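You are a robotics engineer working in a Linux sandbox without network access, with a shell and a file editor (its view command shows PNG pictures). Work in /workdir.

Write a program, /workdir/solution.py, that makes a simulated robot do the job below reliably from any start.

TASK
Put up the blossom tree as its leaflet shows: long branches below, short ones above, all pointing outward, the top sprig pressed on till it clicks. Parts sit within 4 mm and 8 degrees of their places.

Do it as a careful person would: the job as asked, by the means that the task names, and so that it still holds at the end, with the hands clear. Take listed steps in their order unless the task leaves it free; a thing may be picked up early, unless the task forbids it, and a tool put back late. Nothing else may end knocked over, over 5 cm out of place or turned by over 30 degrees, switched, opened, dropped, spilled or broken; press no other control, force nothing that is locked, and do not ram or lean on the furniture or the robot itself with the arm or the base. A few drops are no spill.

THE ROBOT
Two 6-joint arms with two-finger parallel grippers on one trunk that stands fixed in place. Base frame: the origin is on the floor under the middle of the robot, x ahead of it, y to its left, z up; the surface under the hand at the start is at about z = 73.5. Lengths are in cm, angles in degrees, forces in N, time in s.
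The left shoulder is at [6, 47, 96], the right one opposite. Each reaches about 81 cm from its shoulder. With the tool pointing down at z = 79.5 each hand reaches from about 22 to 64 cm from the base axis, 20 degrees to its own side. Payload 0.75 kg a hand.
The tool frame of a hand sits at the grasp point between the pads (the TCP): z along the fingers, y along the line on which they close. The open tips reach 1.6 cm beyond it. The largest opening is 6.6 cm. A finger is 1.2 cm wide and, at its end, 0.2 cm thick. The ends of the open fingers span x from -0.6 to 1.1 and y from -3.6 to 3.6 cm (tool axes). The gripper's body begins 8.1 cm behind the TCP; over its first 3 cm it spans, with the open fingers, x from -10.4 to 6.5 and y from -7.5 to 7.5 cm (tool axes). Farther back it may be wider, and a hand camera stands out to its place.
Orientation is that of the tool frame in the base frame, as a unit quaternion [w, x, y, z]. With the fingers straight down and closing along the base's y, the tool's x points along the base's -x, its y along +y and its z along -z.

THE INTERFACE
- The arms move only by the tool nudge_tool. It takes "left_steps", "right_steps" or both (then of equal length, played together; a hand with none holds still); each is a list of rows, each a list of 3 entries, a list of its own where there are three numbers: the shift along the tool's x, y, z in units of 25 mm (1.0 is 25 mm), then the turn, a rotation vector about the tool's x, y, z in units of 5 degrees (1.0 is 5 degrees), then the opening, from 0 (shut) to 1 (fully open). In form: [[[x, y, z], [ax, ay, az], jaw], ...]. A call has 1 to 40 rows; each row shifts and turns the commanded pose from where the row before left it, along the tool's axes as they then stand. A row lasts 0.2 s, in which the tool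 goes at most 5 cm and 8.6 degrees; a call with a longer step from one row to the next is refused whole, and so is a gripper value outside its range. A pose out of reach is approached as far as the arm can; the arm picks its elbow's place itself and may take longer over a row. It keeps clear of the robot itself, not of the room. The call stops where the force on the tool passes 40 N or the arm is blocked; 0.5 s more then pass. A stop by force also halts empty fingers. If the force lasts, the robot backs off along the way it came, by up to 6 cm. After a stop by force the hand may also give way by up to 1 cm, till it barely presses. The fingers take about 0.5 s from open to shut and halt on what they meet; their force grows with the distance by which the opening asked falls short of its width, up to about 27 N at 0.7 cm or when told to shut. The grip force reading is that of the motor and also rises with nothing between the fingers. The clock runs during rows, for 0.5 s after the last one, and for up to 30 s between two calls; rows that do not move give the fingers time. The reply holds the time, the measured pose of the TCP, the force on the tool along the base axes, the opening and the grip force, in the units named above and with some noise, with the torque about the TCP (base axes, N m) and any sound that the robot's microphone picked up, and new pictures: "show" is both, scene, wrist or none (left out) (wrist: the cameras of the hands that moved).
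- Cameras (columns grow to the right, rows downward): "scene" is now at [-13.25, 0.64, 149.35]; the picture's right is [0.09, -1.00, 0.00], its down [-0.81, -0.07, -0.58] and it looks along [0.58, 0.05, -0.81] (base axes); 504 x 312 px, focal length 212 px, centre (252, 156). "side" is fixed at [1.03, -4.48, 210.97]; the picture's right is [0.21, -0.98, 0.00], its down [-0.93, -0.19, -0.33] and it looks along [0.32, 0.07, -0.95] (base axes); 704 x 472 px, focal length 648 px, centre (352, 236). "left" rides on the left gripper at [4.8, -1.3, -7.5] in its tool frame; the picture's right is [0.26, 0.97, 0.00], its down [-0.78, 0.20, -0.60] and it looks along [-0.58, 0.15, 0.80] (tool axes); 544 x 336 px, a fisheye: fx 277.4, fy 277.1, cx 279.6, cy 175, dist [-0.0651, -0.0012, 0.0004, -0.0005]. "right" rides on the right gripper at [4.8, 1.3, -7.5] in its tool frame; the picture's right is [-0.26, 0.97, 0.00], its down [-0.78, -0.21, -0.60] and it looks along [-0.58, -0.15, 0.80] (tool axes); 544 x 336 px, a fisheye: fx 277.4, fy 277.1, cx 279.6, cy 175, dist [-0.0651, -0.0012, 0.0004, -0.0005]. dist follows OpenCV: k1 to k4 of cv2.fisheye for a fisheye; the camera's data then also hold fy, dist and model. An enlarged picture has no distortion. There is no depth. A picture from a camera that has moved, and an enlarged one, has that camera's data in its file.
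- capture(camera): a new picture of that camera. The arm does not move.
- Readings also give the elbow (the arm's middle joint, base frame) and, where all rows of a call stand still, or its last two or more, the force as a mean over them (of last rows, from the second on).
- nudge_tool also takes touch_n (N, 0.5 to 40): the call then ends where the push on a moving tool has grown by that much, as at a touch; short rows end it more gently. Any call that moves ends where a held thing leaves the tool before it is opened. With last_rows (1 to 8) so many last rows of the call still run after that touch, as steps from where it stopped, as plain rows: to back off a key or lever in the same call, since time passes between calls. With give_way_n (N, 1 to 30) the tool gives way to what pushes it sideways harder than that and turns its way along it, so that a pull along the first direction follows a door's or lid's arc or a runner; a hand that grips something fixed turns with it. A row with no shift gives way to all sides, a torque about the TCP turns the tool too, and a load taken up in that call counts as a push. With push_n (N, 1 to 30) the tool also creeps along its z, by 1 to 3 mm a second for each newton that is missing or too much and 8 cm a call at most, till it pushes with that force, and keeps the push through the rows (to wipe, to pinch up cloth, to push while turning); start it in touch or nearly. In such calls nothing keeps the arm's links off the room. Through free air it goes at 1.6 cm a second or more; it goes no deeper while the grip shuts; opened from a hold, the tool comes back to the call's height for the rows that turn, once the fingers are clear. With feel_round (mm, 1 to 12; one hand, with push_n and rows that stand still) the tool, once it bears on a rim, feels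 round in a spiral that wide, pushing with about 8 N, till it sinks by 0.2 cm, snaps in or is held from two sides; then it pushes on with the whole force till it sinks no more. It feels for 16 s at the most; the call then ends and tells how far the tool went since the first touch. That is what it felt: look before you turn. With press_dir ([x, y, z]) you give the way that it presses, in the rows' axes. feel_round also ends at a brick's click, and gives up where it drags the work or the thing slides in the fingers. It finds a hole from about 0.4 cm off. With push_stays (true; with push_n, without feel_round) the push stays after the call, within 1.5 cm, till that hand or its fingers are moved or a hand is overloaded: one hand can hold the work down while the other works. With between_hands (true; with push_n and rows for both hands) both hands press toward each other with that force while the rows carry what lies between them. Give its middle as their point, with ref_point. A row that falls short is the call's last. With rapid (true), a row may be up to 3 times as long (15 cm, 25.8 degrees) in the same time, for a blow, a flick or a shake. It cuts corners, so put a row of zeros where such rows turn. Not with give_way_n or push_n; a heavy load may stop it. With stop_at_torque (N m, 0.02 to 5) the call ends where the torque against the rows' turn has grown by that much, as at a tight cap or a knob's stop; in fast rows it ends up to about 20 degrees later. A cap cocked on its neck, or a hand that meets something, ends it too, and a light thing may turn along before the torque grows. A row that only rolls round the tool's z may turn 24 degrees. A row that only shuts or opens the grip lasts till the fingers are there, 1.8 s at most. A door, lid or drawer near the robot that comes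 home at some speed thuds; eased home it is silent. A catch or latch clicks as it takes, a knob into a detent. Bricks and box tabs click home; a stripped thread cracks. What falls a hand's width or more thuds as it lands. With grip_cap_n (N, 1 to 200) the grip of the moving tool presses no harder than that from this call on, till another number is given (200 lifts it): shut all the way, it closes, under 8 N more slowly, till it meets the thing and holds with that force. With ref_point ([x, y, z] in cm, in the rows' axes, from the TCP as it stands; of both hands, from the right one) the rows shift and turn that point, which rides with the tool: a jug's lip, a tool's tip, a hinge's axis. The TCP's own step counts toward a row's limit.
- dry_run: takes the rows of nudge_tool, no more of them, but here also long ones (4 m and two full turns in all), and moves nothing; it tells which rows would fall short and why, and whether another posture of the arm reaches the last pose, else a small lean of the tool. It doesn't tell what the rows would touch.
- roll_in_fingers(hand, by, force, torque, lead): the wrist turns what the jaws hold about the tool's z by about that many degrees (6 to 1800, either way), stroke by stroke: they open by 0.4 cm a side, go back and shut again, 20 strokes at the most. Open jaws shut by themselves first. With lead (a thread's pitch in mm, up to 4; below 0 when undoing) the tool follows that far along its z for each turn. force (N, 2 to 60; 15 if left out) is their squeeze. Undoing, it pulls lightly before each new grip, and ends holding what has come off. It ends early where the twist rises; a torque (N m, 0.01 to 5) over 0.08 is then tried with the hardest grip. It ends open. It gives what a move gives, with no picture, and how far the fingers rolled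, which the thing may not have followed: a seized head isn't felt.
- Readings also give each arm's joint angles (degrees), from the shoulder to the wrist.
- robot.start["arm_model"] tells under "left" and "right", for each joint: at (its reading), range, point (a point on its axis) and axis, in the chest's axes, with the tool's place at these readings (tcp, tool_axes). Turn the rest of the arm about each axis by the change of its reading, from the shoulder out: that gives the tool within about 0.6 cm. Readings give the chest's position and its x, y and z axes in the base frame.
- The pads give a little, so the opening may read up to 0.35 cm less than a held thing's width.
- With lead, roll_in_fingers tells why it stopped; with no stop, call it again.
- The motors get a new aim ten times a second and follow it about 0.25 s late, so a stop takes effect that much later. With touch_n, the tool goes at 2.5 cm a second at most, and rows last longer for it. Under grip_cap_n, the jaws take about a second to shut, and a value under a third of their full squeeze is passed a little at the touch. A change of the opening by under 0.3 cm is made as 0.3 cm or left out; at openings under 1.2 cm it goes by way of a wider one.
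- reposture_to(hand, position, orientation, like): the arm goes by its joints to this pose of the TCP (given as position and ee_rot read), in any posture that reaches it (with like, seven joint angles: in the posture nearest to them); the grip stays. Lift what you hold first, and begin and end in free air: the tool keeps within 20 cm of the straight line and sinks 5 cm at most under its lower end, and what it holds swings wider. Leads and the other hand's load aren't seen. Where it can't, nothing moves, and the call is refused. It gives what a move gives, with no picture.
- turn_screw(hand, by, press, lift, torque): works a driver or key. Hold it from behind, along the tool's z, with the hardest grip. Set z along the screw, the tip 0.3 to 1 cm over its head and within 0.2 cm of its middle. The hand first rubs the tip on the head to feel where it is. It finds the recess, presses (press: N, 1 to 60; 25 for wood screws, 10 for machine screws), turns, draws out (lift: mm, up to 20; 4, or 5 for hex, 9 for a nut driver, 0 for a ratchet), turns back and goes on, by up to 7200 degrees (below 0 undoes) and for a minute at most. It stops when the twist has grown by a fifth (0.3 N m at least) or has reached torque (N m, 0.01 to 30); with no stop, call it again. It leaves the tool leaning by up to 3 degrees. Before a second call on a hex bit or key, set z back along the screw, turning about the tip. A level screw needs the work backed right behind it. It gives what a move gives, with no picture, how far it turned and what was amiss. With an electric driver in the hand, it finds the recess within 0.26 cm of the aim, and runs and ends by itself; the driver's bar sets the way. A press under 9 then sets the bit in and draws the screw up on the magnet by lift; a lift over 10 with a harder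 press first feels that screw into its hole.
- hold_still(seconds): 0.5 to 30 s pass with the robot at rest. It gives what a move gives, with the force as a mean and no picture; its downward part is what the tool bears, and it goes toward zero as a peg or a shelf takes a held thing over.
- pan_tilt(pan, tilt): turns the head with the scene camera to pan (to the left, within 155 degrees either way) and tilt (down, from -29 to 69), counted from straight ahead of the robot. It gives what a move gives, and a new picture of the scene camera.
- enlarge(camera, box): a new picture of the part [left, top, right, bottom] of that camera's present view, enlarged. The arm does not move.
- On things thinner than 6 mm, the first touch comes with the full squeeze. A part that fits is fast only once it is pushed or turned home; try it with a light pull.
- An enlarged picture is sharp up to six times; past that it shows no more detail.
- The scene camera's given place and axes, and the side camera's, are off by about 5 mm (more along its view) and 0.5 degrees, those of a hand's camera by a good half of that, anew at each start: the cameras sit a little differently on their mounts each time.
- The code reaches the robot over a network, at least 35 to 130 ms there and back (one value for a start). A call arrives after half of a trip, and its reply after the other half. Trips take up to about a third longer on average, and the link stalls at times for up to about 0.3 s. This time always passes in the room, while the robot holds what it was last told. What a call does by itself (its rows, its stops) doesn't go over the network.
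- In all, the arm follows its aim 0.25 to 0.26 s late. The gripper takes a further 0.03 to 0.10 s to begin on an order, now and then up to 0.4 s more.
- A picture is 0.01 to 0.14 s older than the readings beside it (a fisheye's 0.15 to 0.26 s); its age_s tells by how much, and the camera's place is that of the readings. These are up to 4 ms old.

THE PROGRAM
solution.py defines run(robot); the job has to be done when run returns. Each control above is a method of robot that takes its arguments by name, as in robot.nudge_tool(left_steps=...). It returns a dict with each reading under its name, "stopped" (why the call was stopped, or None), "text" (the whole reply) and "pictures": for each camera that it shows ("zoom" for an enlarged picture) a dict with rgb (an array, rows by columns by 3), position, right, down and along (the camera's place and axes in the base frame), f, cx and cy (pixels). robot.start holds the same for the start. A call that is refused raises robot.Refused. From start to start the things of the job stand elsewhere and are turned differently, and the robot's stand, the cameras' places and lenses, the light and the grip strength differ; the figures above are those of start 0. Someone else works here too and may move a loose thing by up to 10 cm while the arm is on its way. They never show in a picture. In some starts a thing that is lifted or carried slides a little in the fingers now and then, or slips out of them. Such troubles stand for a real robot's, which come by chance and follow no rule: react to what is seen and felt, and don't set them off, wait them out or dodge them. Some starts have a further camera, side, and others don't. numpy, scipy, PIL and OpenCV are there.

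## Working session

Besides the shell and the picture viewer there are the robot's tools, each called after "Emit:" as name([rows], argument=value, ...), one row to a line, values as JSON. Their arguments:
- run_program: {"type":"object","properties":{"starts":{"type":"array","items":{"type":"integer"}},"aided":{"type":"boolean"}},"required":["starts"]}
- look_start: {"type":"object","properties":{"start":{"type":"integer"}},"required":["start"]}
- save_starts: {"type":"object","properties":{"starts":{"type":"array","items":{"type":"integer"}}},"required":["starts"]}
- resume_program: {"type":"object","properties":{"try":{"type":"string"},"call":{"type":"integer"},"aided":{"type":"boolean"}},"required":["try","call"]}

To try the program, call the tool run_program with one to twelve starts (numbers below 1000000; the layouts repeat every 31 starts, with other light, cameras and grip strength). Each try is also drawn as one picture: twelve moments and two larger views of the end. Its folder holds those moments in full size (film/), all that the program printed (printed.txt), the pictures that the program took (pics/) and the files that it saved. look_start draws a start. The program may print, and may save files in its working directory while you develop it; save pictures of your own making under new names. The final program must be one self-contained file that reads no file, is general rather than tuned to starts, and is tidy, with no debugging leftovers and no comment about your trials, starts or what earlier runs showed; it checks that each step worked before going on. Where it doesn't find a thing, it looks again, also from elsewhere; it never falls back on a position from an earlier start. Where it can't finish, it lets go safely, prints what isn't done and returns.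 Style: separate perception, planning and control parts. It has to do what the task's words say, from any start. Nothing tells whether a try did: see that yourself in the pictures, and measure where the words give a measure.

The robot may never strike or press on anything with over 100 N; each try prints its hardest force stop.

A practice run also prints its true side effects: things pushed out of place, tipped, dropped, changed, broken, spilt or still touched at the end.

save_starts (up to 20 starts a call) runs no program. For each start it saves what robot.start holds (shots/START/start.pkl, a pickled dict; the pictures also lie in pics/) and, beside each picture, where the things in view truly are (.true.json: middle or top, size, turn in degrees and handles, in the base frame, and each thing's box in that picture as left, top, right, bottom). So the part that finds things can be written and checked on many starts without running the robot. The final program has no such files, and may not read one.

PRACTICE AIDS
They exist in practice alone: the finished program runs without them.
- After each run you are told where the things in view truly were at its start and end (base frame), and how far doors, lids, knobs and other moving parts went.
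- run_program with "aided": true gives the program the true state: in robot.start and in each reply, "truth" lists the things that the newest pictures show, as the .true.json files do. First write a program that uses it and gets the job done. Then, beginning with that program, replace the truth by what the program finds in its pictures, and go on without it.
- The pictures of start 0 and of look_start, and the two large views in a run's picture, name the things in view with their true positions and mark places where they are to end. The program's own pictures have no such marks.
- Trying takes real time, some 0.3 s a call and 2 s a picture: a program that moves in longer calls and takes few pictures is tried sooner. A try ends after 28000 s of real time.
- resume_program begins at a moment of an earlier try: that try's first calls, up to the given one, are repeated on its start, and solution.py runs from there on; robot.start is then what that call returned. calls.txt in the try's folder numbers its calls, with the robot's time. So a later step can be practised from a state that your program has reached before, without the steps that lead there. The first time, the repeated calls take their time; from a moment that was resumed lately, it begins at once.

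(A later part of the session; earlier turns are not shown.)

Emit:
run_program(starts=[83,114,82,86,90,91,62,65,68,69,70,71])

```text
start 83: the program ran to its end; ended at 803 s after 477 calls; force stops 0; side effects: none; picture: runs/048_start83/film.png
truly, at the start (base frame, cm): blue glazed pot middle [50.7, -6.3, 77.1], turned 26.0 degrees; tree trunk middle [33.6, 1.7, 82.7], turned 164.0 degrees; long branch middle [30.5, 16.6, 78.8], turned 90.0 degrees; long branch middle [39.7, 16.5, 78.8], turned 90.0 degrees; long branch middle [48.9, 16.5, 78.8], turned 90.0 degrees; long branch middle [62.0, 12.9, 75.9], turned 102.0 degrees; short branch middle [36.3, -14.7, 76.4], turned 47.0 degrees; short branch middle [21.5, -35.0, 75.1], turned -129.0 degrees; short branch middle [39.4, -24.0, 76.4], turned -153.0 degrees; top sprig middle [55.3, -22.4, 75.5], turned 89.0 degrees; blossom tree work board middle [55.9, -3.5, 75.4], turned -90.0 degrees
truly, at the end (base frame, cm): blue glazed pot middle [50.7, -6.3, 77.1], turned 26.0 degrees; tree trunk middle [50.7, -6.3, 85.0], turned 115.0 degrees; long branch middle [40.9, -2.7, 87.2], turned 160.0 degrees; long branch middle [60.4, -9.9, 87.4], turned -20.0 degrees; long branch middle [47.1, -16.0, 86.4], turned -110.0 degrees; long branch middle [54.3, 3.5, 86.6], turned 70.0 degrees; short branch middle [48.4, -0.7, 91.5], turned 115.0 degrees; short branch middle [56.6, -6.0, 91.9], turned 5.0 degrees; short branch middle [46.3, -10.3, 92.3], turned -135.0 degrees; top sprig middle [50.4, -6.3, 95.8], turned -170.0 degrees
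DONE
off 0.00/0.0 0.00/0.0 0.00/0.0 0.00/0.0 0.00/0.0 0.00/0.0 0.00/0.0 0.00/0.0 cpu 104 wall 1155

start 114: the program ran to its end; ended at 903 s after 532 calls; force stops 0; side effects: none; picture: runs/048_start114/film.png
truly, at the start (base frame, cm): blue glazed pot middle [50.7, -6.2, 77.1], turned 26.0 degrees; tree trunk middle [33.6, 1.7, 82.7], turned 164.0 degrees; long branch middle [30.5, 16.6, 78.8], turned 90.0 degrees; long branch middle [39.7, 16.6, 78.8], turned 90.0 degrees; long branch middle [48.9, 16.5, 78.8], turned 90.0 degrees; long branch middle [62.0, 12.9, 75.9], turned 102.0 degrees; short branch middle [36.3, -14.7, 76.4], turned 47.0 degrees; short branch middle [21.5, -35.0, 75.1], turned -129.0 degrees; short branch middle [39.4, -24.0, 76.4], turned -153.0 degrees; top sprig middle [55.3, -22.4, 75.5], turned 89.0 degrees; blossom tree work board middle [55.9, -3.5, 75.4], turned -90.0 degrees
truly, at the end (base frame, cm): blue glazed pot middle [50.7, -6.2, 77.1], turned 26.0 degrees; tree trunk middle [50.7, -6.2, 85.0], turned 26.0 degrees; long branch middle [47.3, -16.1, 87.4], turned -109.0 degrees; long branch middle [60.5, -9.6, 86.6], turned -19.0 degrees; long branch middle [40.8, -2.9, 86.4], turned 161.0 degrees; long branch middle [54.0, 3.6, 87.2], turned 71.0 degrees; short branch middle [46.5, -1.9, 92.3], turned 136.0 degrees; short branch middle [51.1, -12.2, 91.9], turned -84.0 degrees; short branch middle [56.1, -3.8, 91.5], turned 26.0 degrees; top sprig middle [50.6, -6.0, 95.8], turned 108.0 degrees
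DONE
off 0.00/0.0 0.00/0.0 0.00/0.0 0.00/0.0 0.00/0.0 0.00/0.0 0.00/0.0 0.00/0.0 cpu 100 wall 1237

start 82: the program ran to its end; ended at 936 s after 531 calls; force stops 0; side effects: none; picture: runs/048_start82/film.png
truly, at the start (base frame, cm): blue glazed pot middle [49.2, 0.1, 77.1], turned -93.0 degrees; tree trunk middle [31.7, 1.0, 82.9], turned -93.0 degrees; long branch middle [30.7, 21.0, 78.8], turned 87.0 degrees; long branch middle [39.9, 20.5, 78.8], turned 87.0 degrees; long branch middle [49.1, 20.0, 78.8], turned 87.0 degrees; long branch middle [62.9, 30.8, 75.1], turned -48.0 degrees; short branch middle [36.4, -23.0, 76.4], turned 174.0 degrees; short branch middle [37.9, -7.9, 76.4], turned 176.0 degrees; short branch middle [49.7, -20.3, 76.4], turned -87.0 degrees; top sprig middle [59.9, -8.5, 75.5], turned -52.0 degrees; blossom tree work board middle [55.2, -0.2, 75.4], turned -93.0 degrees; blossom tree leaflet middle [75.0, -1.3, 87.7], turned -93.0 degrees
truly, at the end (base frame, cm): blue glazed pot middle [49.2, 0.1, 77.1], turned -93.0 degrees; tree trunk middle [49.2, 0.1, 85.0], turned -2.0 degrees; long branch middle [41.6, -7.0, 87.4], turned -137.0 degrees; long branch middle [42.0, 7.7, 86.4], turned 133.0 degrees; long branch middle [56.8, 7.2, 87.2], turned 43.0 degrees; long branch middle [56.3, -7.5, 86.6], turned -47.0 degrees; short branch middle [46.7, -5.4, 91.9], turned -112.0 degrees; short branch middle [55.2, -0.4, 91.5], turned -2.0 degrees; short branch middle [47.6, 5.8, 92.3], turned 108.0 degrees; top sprig middle [49.1, 0.3, 95.8], turned 113.0 degrees
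Setback: the sprig has moved.
DONE
off 0.00/0.0 0.00/0.0 0.00/0.0 0.00/0.0 0.00/0.0 0.00/0.0 0.00/0.0 0.00/0.0 cpu 128 wall 1314

start 86: the program ran to its end; ended at 1098 s after 602 calls; force stops 0; side effects: none; picture: runs/048_start86/film.png
truly, at the start (base frame, cm): blue glazed pot middle [56.9, 6.7, 77.1], turned 85.0 degrees; tree trunk middle [35.9, -11.1, 82.7], turned -1.0 degrees; long branch middle [29.3, 20.6, 78.8], turned 92.0 degrees; long branch middle [38.5, 20.9, 78.8], turned 92.0 degrees; long branch middle [47.7, 21.2, 78.8], turned 92.0 degrees; long branch middle [56.9, 21.5, 78.8], turned 92.0 degrees; short branch middle [44.0, -17.3, 76.4], turned 170.0 degrees; short branch middle [47.1, -5.1, 76.4], turned 159.0 degrees; short branch middle [56.6, -9.6, 76.4], turned -51.0 degrees; top sprig middle [35.0, 7.7, 75.5], turned 48.0 degrees; blossom tree work board middle [55.5, 1.6, 75.4], turned -88.0 degrees
truly, at the end (base frame, cm): blue glazed pot middle [56.9, 6.7, 77.1], turned 85.0 degrees; tree trunk middle [56.9, 6.7, 85.0], turned 86.0 degrees; long branch middle [49.1, -0.2, 86.4], turned -139.0 degrees; long branch middle [64.7, 13.6, 86.6], turned 41.0 degrees; long branch middle [63.7, -1.1, 87.4], turned -49.0 degrees; long branch middle [50.0, 14.5, 87.2], turned 131.0 degrees; short branch middle [57.5, 12.6, 91.5], turned 86.0 degrees; short branch middle [62.3, 4.1, 91.9], turned -24.0 degrees; short branch middle [51.1, 5.2, 92.3], turned -164.0 degrees; top sprig middle [56.7, 6.8, 95.8], turned 147.0 degrees
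Setback: the left arm stopped: stopped in row 5 (left hand): the held thing left the tool; the commanded pose is now the measured one.
Setback: the left arm stopped: stopped in row 25 (left hand): the held thing left the tool; the commanded pose is now the measured one.
Setback: the sprig has moved.
DONE
off 0.00/0.0 0.00/0.0 0.00/0.0 0.00/0.0 0.00/0.0 0.00/0.0 0.00/0.0 0.00/0.0 cpu 136 wall 1463

start 90: the program ran to its end; ended at 917 s after 500 calls; force stops 0; side effects: none; picture: runs/048_start90/film.png
truly, at the start (base frame, cm): blue glazed pot middle [46.6, -6.4, 77.1], turned -124.0 degrees; tree trunk middle [36.3, -35.6, 81.8], turned -85.0 degrees; long branch middle [26.0, 10.4, 76.5], turned -112.0 degrees; long branch middle [24.3, -6.2, 76.6], turned -132.0 degrees; long branch middle [50.7, 12.6, 78.8], turned 90.0 degrees; long branch middle [59.9, 12.6, 78.8], turned 90.0 degrees; short branch middle [55.6, -21.4, 76.4], turned -72.0 degrees; short branch middle [40.7, -27.9, 76.0], turned 144.0 degrees; short branch middle [49.4, -25.8, 78.7], turned -90.0 degrees; top sprig middle [58.1, -31.3, 75.5], turned 178.0 degrees; blossom tree work board middle [57.7, -7.3, 75.4], turned -90.0 degrees
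truly, at the end (base frame, cm): blue glazed pot middle [46.6, -6.4, 77.1], turned -124.0 degrees; tree trunk middle [46.6, -6.4, 85.0], turned -34.0 degrees; long branch middle [36.4, -8.5, 87.4], turned -169.0 degrees; long branch middle [48.7, -16.6, 86.6], turned -79.0 degrees; long branch middle [44.5, 3.8, 86.4], turned 101.0 degrees; long branch middle [56.8, -4.3, 87.2], turned 11.0 degrees; short branch middle [41.7, -9.8, 91.9], turned -144.0 degrees; short branch middle [51.5, -9.9, 91.5], turned -34.0 degrees; short branch middle [48.2, -0.7, 92.3], turned 76.0 degrees; top sprig middle [46.7, -6.2, 95.8], turned 68.0 degrees
DONE
off 0.00/0.0 0.00/0.0 0.00/0.0 0.00/0.0 0.00/0.0 0.00/0.0 0.00/0.0 0.00/0.0 cpu 126 wall 1297

start 91: the program ran to its end; ended at 976 s after 535 calls; force stops 0; side effects: none; picture: runs/048_start91/film.png
truly, at the start (base frame, cm): blue glazed pot middle [53.5, -3.1, 77.1], turned -124.0 degrees; tree trunk middle [36.7, -5.5, 82.9], turned -89.0 degrees; long branch middle [35.5, 19.2, 75.5], turned 111.0 degrees; long branch middle [43.6, 14.5, 78.8], turned 91.0 degrees; long branch middle [52.8, 14.7, 78.8], turned 91.0 degrees; long branch middle [62.0, 14.8, 78.8], turned 91.0 degrees; short branch middle [31.5, -25.8, 76.3], turned -154.0 degrees; short branch middle [39.2, -16.2, 75.8], turned -173.0 degrees; short branch middle [54.9, -17.4, 76.4], turned 146.0 degrees; top sprig middle [64.8, -18.4, 75.5], turned -106.0 degrees; blossom tree work board middle [60.1, -5.2, 75.4], turned -89.0 degrees
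truly, at the end (base frame, cm): blue glazed pot middle [53.5, -3.1, 77.1], turned -124.0 degrees; tree trunk middle [53.5, -3.1, 85.0], turned 147.0 degrees; long branch middle [63.7, -0.9, 87.4], turned 12.0 degrees; long branch middle [55.7, -13.3, 86.4], turned -78.0 degrees; long branch middle [51.3, 7.1, 86.6], turned 102.0 degrees; long branch middle [43.3, -5.3, 87.2], turned -168.0 degrees; short branch middle [58.4, 0.3, 91.9], turned 37.0 degrees; short branch middle [48.6, 0.3, 91.5], turned 147.0 degrees; short branch middle [52.0, -8.9, 92.3], turned -103.0 degrees; top sprig middle [53.3, -2.9, 95.8], turned 123.0 degrees
truly, parts that move: red gift box right front ear turns from 90 (shut) to 0 (open) degrees: -0 at the start, -0 to -0 on the way, -0 at the end; red gift box front wall turns from 90 (shut) to 0 (open) degrees: 0 at the start, 0 to 0 on the way, 0 at the end; red gift box left front ear turns from 90 (shut) to 0 (open) degrees: -0 at the start, -0 to -0 on the way, -0 at the end
DONE
off 0.00/0.0 0.00/0.0 0.00/0.0 0.00/0.0 0.00/0.0 0.00/0.0 0.00/0.0 0.00/0.0 cpu 125 wall 1397

start 62: the program ran to its end; ended at 862 s after 476 calls; force stops 0; side effects: none; picture: runs/048_start62/film.png
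truly, at the start (base frame, cm): blue glazed pot middle [54.2, 0.1, 77.1], turned 177.0 degrees; tree trunk middle [38.6, 3.0, 82.9], turned -89.0 degrees; long branch middle [37.1, 28.1, 75.5], turned 93.0 degrees; long branch middle [41.1, 13.4, 75.9], turned -7.0 degrees; long branch middle [51.2, 21.4, 75.9], turned -64.0 degrees; long branch middle [60.2, 22.1, 77.1], turned -81.0 degrees; short branch middle [37.5, -11.3, 76.8], turned 83.0 degrees; short branch middle [63.4, -24.1, 75.9], turned -51.0 degrees; short branch middle [44.5, -20.7, 76.4], turned -63.0 degrees; top sprig middle [54.8, 12.1, 75.5], turned 83.0 degrees; blossom tree work board middle [62.1, 3.5, 75.4], turned -89.0 degrees
truly, at the end (base frame, cm): blue glazed pot middle [51.0, 2.6, 77.1], turned 179.0 degrees; tree trunk middle [51.0, 2.6, 85.0], turned -2.0 degrees; long branch middle [43.8, 10.1, 86.4], turned 133.0 degrees; long branch middle [43.4, -4.6, 87.4], turned -137.0 degrees; long branch middle [58.5, 9.8, 87.2], turned 43.0 degrees; long branch middle [58.2, -5.0, 86.6], turned -47.0 degrees; short branch middle [48.6, -2.9, 91.9], turned -112.0 degrees; short branch middle [57.0, 2.2, 91.5], turned -2.0 degrees; short branch middle [49.3, 8.3, 92.3], turned 108.0 degrees; top sprig middle [50.9, 2.8, 95.8], turned 101.0 degrees
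truly, parts that move: red gift box right front ear turns from 90 (shut) to 0 (open) degrees: -0 at the start, -0 to -0 on the way, -0 at the end; red gift box front wall turns from 90 (shut) to 0 (open) degrees: 0 at the start, 0 to 0 on the way, 0 at the end; red gift box left front ear turns from 90 (shut) to 0 (open) degrees: -0 at the start, -0 to -0 on the way, -0 at the end
DONE
off 0.00/0.0 0.00/0.0 0.00/0.0 0.00/0.0 0.00/0.0 0.00/0.0 0.00/0.0 0.00/0.0 cpu 119 wall 1237

start 65: the program ran to its end; ended at 967 s after 568 calls; force stops 0; side effects: none; picture: runs/048_start65/film.png
truly, at the start (base frame, cm): blue glazed pot middle [47.0, 2.4, 77.1], turned -12.0 degrees; tree trunk middle [33.6, 4.0, 82.9], turned -92.0 degrees; long branch middle [37.7, 19.9, 77.1], turned 96.0 degrees; long branch middle [41.5, 23.6, 78.8], turned 88.0 degrees; long branch middle [50.7, 23.3, 78.8], turned 88.0 degrees; long branch middle [55.8, 21.2, 77.1], turned -99.0 degrees; short branch middle [43.6, -27.8, 75.5], turned -137.0 degrees; short branch middle [62.0, -7.1, 76.4], turned -3.0 degrees; short branch middle [44.2, -19.3, 76.4], turned 2.0 degrees; top sprig middle [31.0, -6.0, 75.5], turned 63.0 degrees; blossom tree work board middle [57.1, 3.1, 75.4], turned -92.0 degrees
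truly, at the end (base frame, cm): blue glazed pot middle [47.0, 2.4, 77.1], turned -12.0 degrees; tree trunk middle [47.0, 2.4, 85.0], turned 80.0 degrees; long branch middle [53.0, -6.2, 87.4], turned -55.0 degrees; long branch middle [41.1, 11.0, 87.2], turned 125.0 degrees; long branch middle [55.6, 8.3, 86.6], turned 35.0 degrees; long branch middle [38.5, -3.5, 86.4], turned -145.0 degrees; short branch middle [52.1, -0.8, 91.9], turned -30.0 degrees; short branch middle [41.1, 1.6, 92.3], turned -170.0 degrees; short branch middle [48.4, 8.2, 91.5], turned 80.0 degrees; top sprig middle [46.8, 2.4, 95.8], turned 172.0 degrees
Setback: the right arm stopped: stopped in row 6 (right hand): the held thing left the tool; the commanded pose is now the measured one.
Setback: the left arm can't reach that far.
Setback: the left arm can't reach that far.
DONE
off 0.00/0.0 0.00/0.0 0.00/0.0 0.00/0.0 0.00/0.0 0.00/0.0 0.00/0.0 0.00/0.0 cpu 119 wall 1306

start 68: the program ran to its end; ended at 899 s after 510 calls; force stops 0; side effects: none; picture: runs/048_start68/film.png
truly, at the start (base frame, cm): blue glazed pot middle [48.7, -1.5, 77.1], turned -92.0 degrees; tree trunk middle [33.2, -6.0, 82.7], turned -128.0 degrees; long branch middle [29.8, 18.9, 78.8], turned 88.0 degrees; long branch middle [39.0, 18.7, 78.8], turned 88.0 degrees; long branch middle [48.2, 18.4, 78.8], turned 88.0 degrees; long branch middle [57.4, 18.1, 78.8], turned 88.0 degrees; short branch middle [42.2, -24.9, 76.4], turned 70.0 degrees; short branch middle [32.3, 9.0, 76.4], turned -148.0 degrees; short branch middle [46.7, -31.7, 75.9], turned -76.0 degrees; top sprig middle [57.8, -12.9, 75.5], turned 139.0 degrees; blossom tree work board middle [54.7, -1.7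, 75.4], turned -92.0 degrees; blossom tree leaflet middle [74.6, -2.3, 87.7], turned -92.0 degrees
truly, at the end (base frame, cm): blue glazed pot middle [48.7, -1.5, 77.1], turned -92.0 degrees; tree trunk middle [48.8, -1.6, 85.0], turned -91.0 degrees; long branch middle [56.0, -9.1, 87.2], turned -46.0 degrees; long branch middle [41.2, -8.8, 86.6], turned -136.0 degrees; long branch middle [41.5, 6.0, 87.4], turned 134.0 degrees; long branch middle [56.3, 5.7, 86.4], turned 44.0 degrees; short branch middle [48.4, -7.5, 91.5], turned -91.0 degrees; short branch middle [43.3, 0.8, 91.9], turned 159.0 degrees; short branch middle [54.5, 0.2, 92.3], turned 19.0 degrees; top sprig middle [48.9, -1.3, 95.8], turned 65.0 degrees
DONE
off 0.00/0.0 0.00/0.0 0.00/0.0 0.00/0.0 0.00/0.0 0.00/0.0 0.00/0.0 0.00/0.0 cpu 116 wall 1360

start 69: the program ran to its end; ended at 953 s after 513 calls; force stops 0; side effects: none; picture: runs/048_start69/film.png
truly, at the start (base frame, cm): blue glazed pot middle [49.3, 2.2, 77.1], turned -176.0 degrees; tree trunk middle [32.5, 2.5, 82.7], turned 138.0 degrees; long branch middle [32.0, 17.6, 78.8], turned 87.0 degrees; long branch middle [41.2, 17.0, 78.8], turned 87.0 degrees; long branch middle [50.4, 16.5, 78.8], turned 87.0 degrees; long branch middle [59.6, 15.9, 78.8], turned 87.0 degrees; short branch middle [28.9, -21.7, 77.2], turned 84.0 degrees; short branch middle [36.0, -16.8, 76.0], turned 44.0 degrees; short branch middle [46.6, -35.5, 75.5], turned -69.0 degrees; top sprig middle [50.5, -9.6, 75.5], turned -3.0 degrees; blossom tree work board middle [56.3, -3.8, 75.4], turned -93.0 degrees
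truly, at the end (base frame, cm): blue glazed pot middle [49.3, 2.2, 77.1], turned -176.0 degrees; tree trunk middle [49.3, 2.2, 85.0], turned 5.0 degrees; long branch middle [56.0, 10.2, 87.2], turned 50.0 degrees; long branch middle [57.3, -4.5, 86.6], turned -40.0 degrees; long branch middle [42.6, -5.8, 87.4], turned -130.0 degrees; long branch middle [41.3, 8.9, 86.4], turned 140.0 degrees; short branch middle [46.9, 7.7, 92.3], turned 115.0 degrees; short branch middle [47.5, -3.5, 91.9], turned -105.0 degrees; short branch middle [55.2, 2.5, 91.5], turned 5.0 degrees; top sprig middle [49.2, 2.5, 95.8], turned 97.0 degrees
Setback: the short has moved.
DONE
off 0.00/0.0 0.00/0.0 0.00/0.0 0.00/0.0 0.00/0.0 0.00/0.0 0.00/0.0 0.00/0.0 cpu 122 wall 1325

start 70: the program ran to its end; ended at 901 s after 527 calls; force stops 0; side effects: none; picture: runs/048_start70/film.png
truly, at the start (base frame, cm): blue glazed pot middle [48.8, 1.6, 77.1], turned 136.0 degrees; tree trunk middle [34.2, 1.2, 82.9], turned -88.0 degrees; long branch middle [31.6, 21.1, 78.8], turned 92.0 degrees; long branch middle [40.8, 21.3, 78.8], turned 92.0 degrees; long branch middle [50.0, 21.6, 78.8], turned 92.0 degrees; long branch middle [64.8, 7.7, 76.0], turned -111.0 degrees; short branch middle [35.6, -18.7, 76.4], turned 13.0 degrees; short branch middle [34.6, -24.4, 75.5], turned 133.0 degrees; short branch middle [46.4, -14.7, 76.2], turned 143.0 degrees; top sprig middle [59.4, -18.4, 75.5], turned 12.0 degrees; blossom tree work board middle [57.7, 1.9, 75.4], turned -88.0 degrees
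truly, at the end (base frame, cm): blue glazed pot middle [48.8, 1.6, 77.1], turned 136.0 degrees; tree trunk middle [48.7, 1.6, 85.0], turned 45.0 degrees; long branch middle [38.3, 1.5, 86.4], turned -180.0 degrees; long branch middle [59.2, 1.7, 86.6], turned 0.0 degrees; long branch middle [48.7, 12.0, 87.2], turned 90.0 degrees; long branch middle [48.8, -8.8, 87.4], turned -90.0 degrees; short branch middle [51.1, -3.9, 91.9], turned -65.0 degrees; short branch middle [43.4, 4.2, 92.3], turned 155.0 degrees; short branch middle [53.1, 5.7, 91.5], turned 45.0 degrees; top sprig middle [48.6, 1.8, 95.8], turned 121.0 degrees
DONE
off 0.00/0.0 0.00/0.0 0.00/0.0 0.00/0.0 0.00/0.0 0.00/0.0 0.00/0.0 0.00/0.0 cpu 96 wall 1305

start 71: the program ran to its end; ended at 817 s after 484 calls; force stops 0; side effects: none; picture: runs/048_start71/film.png
truly, at the start (base frame, cm): blue glazed pot middle [51.6, 4.8, 77.1], turned 95.0 degrees; tree trunk middle [31.8, -1.6, 82.9], turned -87.0 degrees; long branch middle [28.8, 18.2, 78.8], turned 93.0 degrees; long branch middle [38.0, 18.7, 78.8], turned 93.0 degrees; long branch middle [47.2, 19.1, 78.8], turned 93.0 degrees; long branch middle [58.0, 24.4, 75.6], turned 98.0 degrees; short branch middle [60.4, -24.4, 76.4], turned 59.0 degrees; short branch middle [36.9, -33.2, 75.5], turned -39.0 degrees; short branch middle [56.6, -12.2, 76.4], turned 44.0 degrees; top sprig middle [39.5, -10.8, 75.5], turned -9.0 degrees; blossom tree work board middle [55.3, -0.4, 75.4], turned -87.0 degrees; blossom tree leaflet middle [75.2, 0.6, 87.7], turned -87.0 degrees
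truly, at the end (base frame, cm): blue glazed pot middle [51.7, 4.8, 77.1], turned 95.0 degrees; tree trunk middle [51.6, 4.8, 85.0], turned 5.0 degrees; long branch middle [59.6, -1.9, 86.6], turned -40.0 degrees; long branch middle [43.7, 11.5, 86.4], turned 140.0 degrees; long branch middle [58.3, 12.8, 87.2], turned 50.0 degrees; long branch middle [44.9, -3.2, 87.4], turned -130.0 degrees; short branch middle [49.8, -0.9, 91.9], turned -105.0 degrees; short branch middle [49.3, 10.3, 92.3], turned 115.0 degrees; short branch middle [57.6, 5.1, 91.5], turned 5.0 degrees; top sprig middle [51.5, 5.1, 95.8], turned 116.0 degrees
DONE
off 0.00/0.0 0.00/0.0 0.00/0.0 0.00/0.0 0.00/0.0 0.00/0.0 0.00/0.0 0.00/0.0 cpu 97 wall 1174
```

```bash
cd /workdir; for s in 86 65; do echo == $s; grep -B7 -A2 "SETBACK" runs/048_start$s/log.txt | grep -v "seats" | cut -c1-170; done; grep -c "push_home" runs/048_start*/log.txt; grep -h "!!" runs/048_start*/log.txt | cut -d']' -f2 | cut -c1-90 | sed 's/row [0-9]*//; s/^ *//' | sort | uniq -c
```

```text
== 86
[157 311s]   measure long
[159 311s]    obs l:lo 7/8 s:lo 11/11 -> long 0.18cm 0.5d 
[159 311s] ---- step long cpu 61
[159 311s] best_put 0.8
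[159 311s] insert long  [ 35  32  78  11  41 159]
[160 314s]  !! nudge_tool stopped in row 5 (left hand): the held thing left the tool; the commanded pose is now the measured one 
[160 314s]  SETBACK the left arm stopped: stopped in row 5 (left hand): the held thing left the tool; the commanded pose is now the measured one
[160 314s] stand_clear
[161 315s]  shut left 0.0 25.2
--
[295 566s]    obs l:lo 14/17 s:lo 14/16 -> long 0.11cm 2.9d 
[295 566s] ---- step long cpu 83
[295 566s] best_put 1.2
[295 566s] insert long  [ 48  46  53 -13  57 -81]
[295 566s]  park right
[297 577s]  !! nudge_tool stopped in row 25 (left hand): the held thing left the tool; the commanded pose is now the measured one heard: thud
[297 577s]  SETBACK the left arm stopped: stopped in row 25 (left hand): the held thing left the tool; the commanded pose is now the measured one
[297 577s] stand_clear
[298 578s]  shut left 0.0 25.5
--
[540 982s]   obs l:sh 10/10 r:sh 12/12 s:sh 2/3 -> short 0.10cm 1.5d 
[540 982s]   offset [-0.03  0.    0.02] [-0.3  1.5 -0.2] F None
[540 982s] ---- step sprig cpu 117
[540 982s] pick_up sprig right site0 cost 3.2
[543 998s]  obs r:sp 4/12 -> sprig LOST
[543 998s]  obs r:sp 11/12 -> sprig 1.11cm 32.9d 
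[543 998s]  SETBACK the sprig has moved
[543 998s] stand_clear
[543 998s]  retreat left
== 65
[105 202s]  slide come_up [-0.01  0.06 -0.01] 0.2d F [-7.1, -5.0, 2.4]
[106 205s]  shut right 0.72 17.1
[107 206s]  shut right 0.72 17.6
[108 208s]  measure short
[110 208s]   obs r:sh 4/5 s:sh 0/0 -> short 0.08cm 0.9d 
[110 208s] lay_down short
[111 212s]  !! nudge_tool stopped in row 6 (right hand): the held thing left the tool; the commanded pose is now the measured one 
[111 212s]  SETBACK the right arm stopped: stopped in row 6 (right hand): the held thing left the tool; the commanded pose is now the measured one
[111 212s] stand_clear
[112 214s]  shut right 0.0 18.9
--
[407 685s] insert short  [ 49  48  35 -15  92 -58]
[413 699s]  obs l:sh 2/3 r:sh 13/14 s:sh 10/11 l:tr 20/29 r:tr 53/65 s:tr 49/58 -> short 0.06cm 3.7d  trunk 0.03cm 0.0d 
[413 699s]  offset [ 0.13 -0.04  2.38] [-0.6  2.7 -0.9] F [1.0, -1.7, 1.2]
[413 699s]  enter short 
[414 701s]   slide enter [ 0.35 -0.05  0.32] 0.2d F [-8.0, 10.7, -2.3]
[417 701s]   obs l:sh 2/3 r:sh 12/12 s:sh 8/9 l:tr 20/27 r:tr 53/65 s:tr 51/59 -> short 0.04cm 0.8d  trunk 0.03cm 0.0d 
[417 701s]   offset [ 0.42 -0.02  2.45] [-0.3  0.1 -0.5] F [-8.0, 10.7, -2.3]
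[417 701s]   SETBACK the left arm can't reach that far
[417 701s]   slide enter [ 0.46 -0.01 -0.04] 0.6d F [-8.0, 10.7, -2.3]
[417 701s] stand_clear
--
[479 823s]   force left [10.6, -12.3, 1.9] follow
[482 823s]   obs l:sh 8/9 r:sh 10/11 s:sh 7/9 l:tr 64/87 r:tr 52/63 s:tr 33/42 -> short 0.02cm 0.3d  trunk 0.01cm 0.0d 
[482 823s]   offset [-0.03 -0.01  1.57] [0.  0.5 0. ] F [10.6, -12.3, 1.9]
[482 823s]  fix short 
[483 826s]   slide push_home [-0.09 -0.06 -0.55] 0.7d F [7.3, -8.1, 0.6]
[486 826s]   obs l:sh 7/7 r:sh 8/8 s:sh 6/6 l:tr 67/88 r:tr 52/63 s:tr 32/40 -> short 0.01cm 0.2d  trunk 0.01cm 0.2d 
[486 826s]   offset [-0.01 -0.02  0.42] [-0.5  0.2 -0.3] F [7.3, -8.1, 0.6]
[488 830s]   SETBACK the left arm can't reach that far
[488 830s]   slide let_go [-0.   0.   4.5] 0.0d F [-7.5, 8.9, -1.7]
[488 830s] stand_clear
runs/048_start114/log.txt:0
runs/048_start62/log.txt:0
runs/048_start65/log.txt:1
runs/048_start68/log.txt:2
runs/048_start69/log.txt:0
runs/048_start70/log.txt:0
runs/048_start71/log.txt:0
runs/048_start82/log.txt:0
runs/048_start83/log.txt:0
runs/048_start86/log.txt:1
runs/048_start90/log.txt:0
runs/048_start91/log.txt:0
     12 !! nudge_tool None heard: snap
      1 !! nudge_tool stopped in  (left hand): the held thing left the tool; the commanded
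      1 !! nudge_tool stopped in  (left hand): the held thing left the tool; the commanded 
      2 !! nudge_tool stopped in  (right hand): the held thing left the tool; the commanded
```

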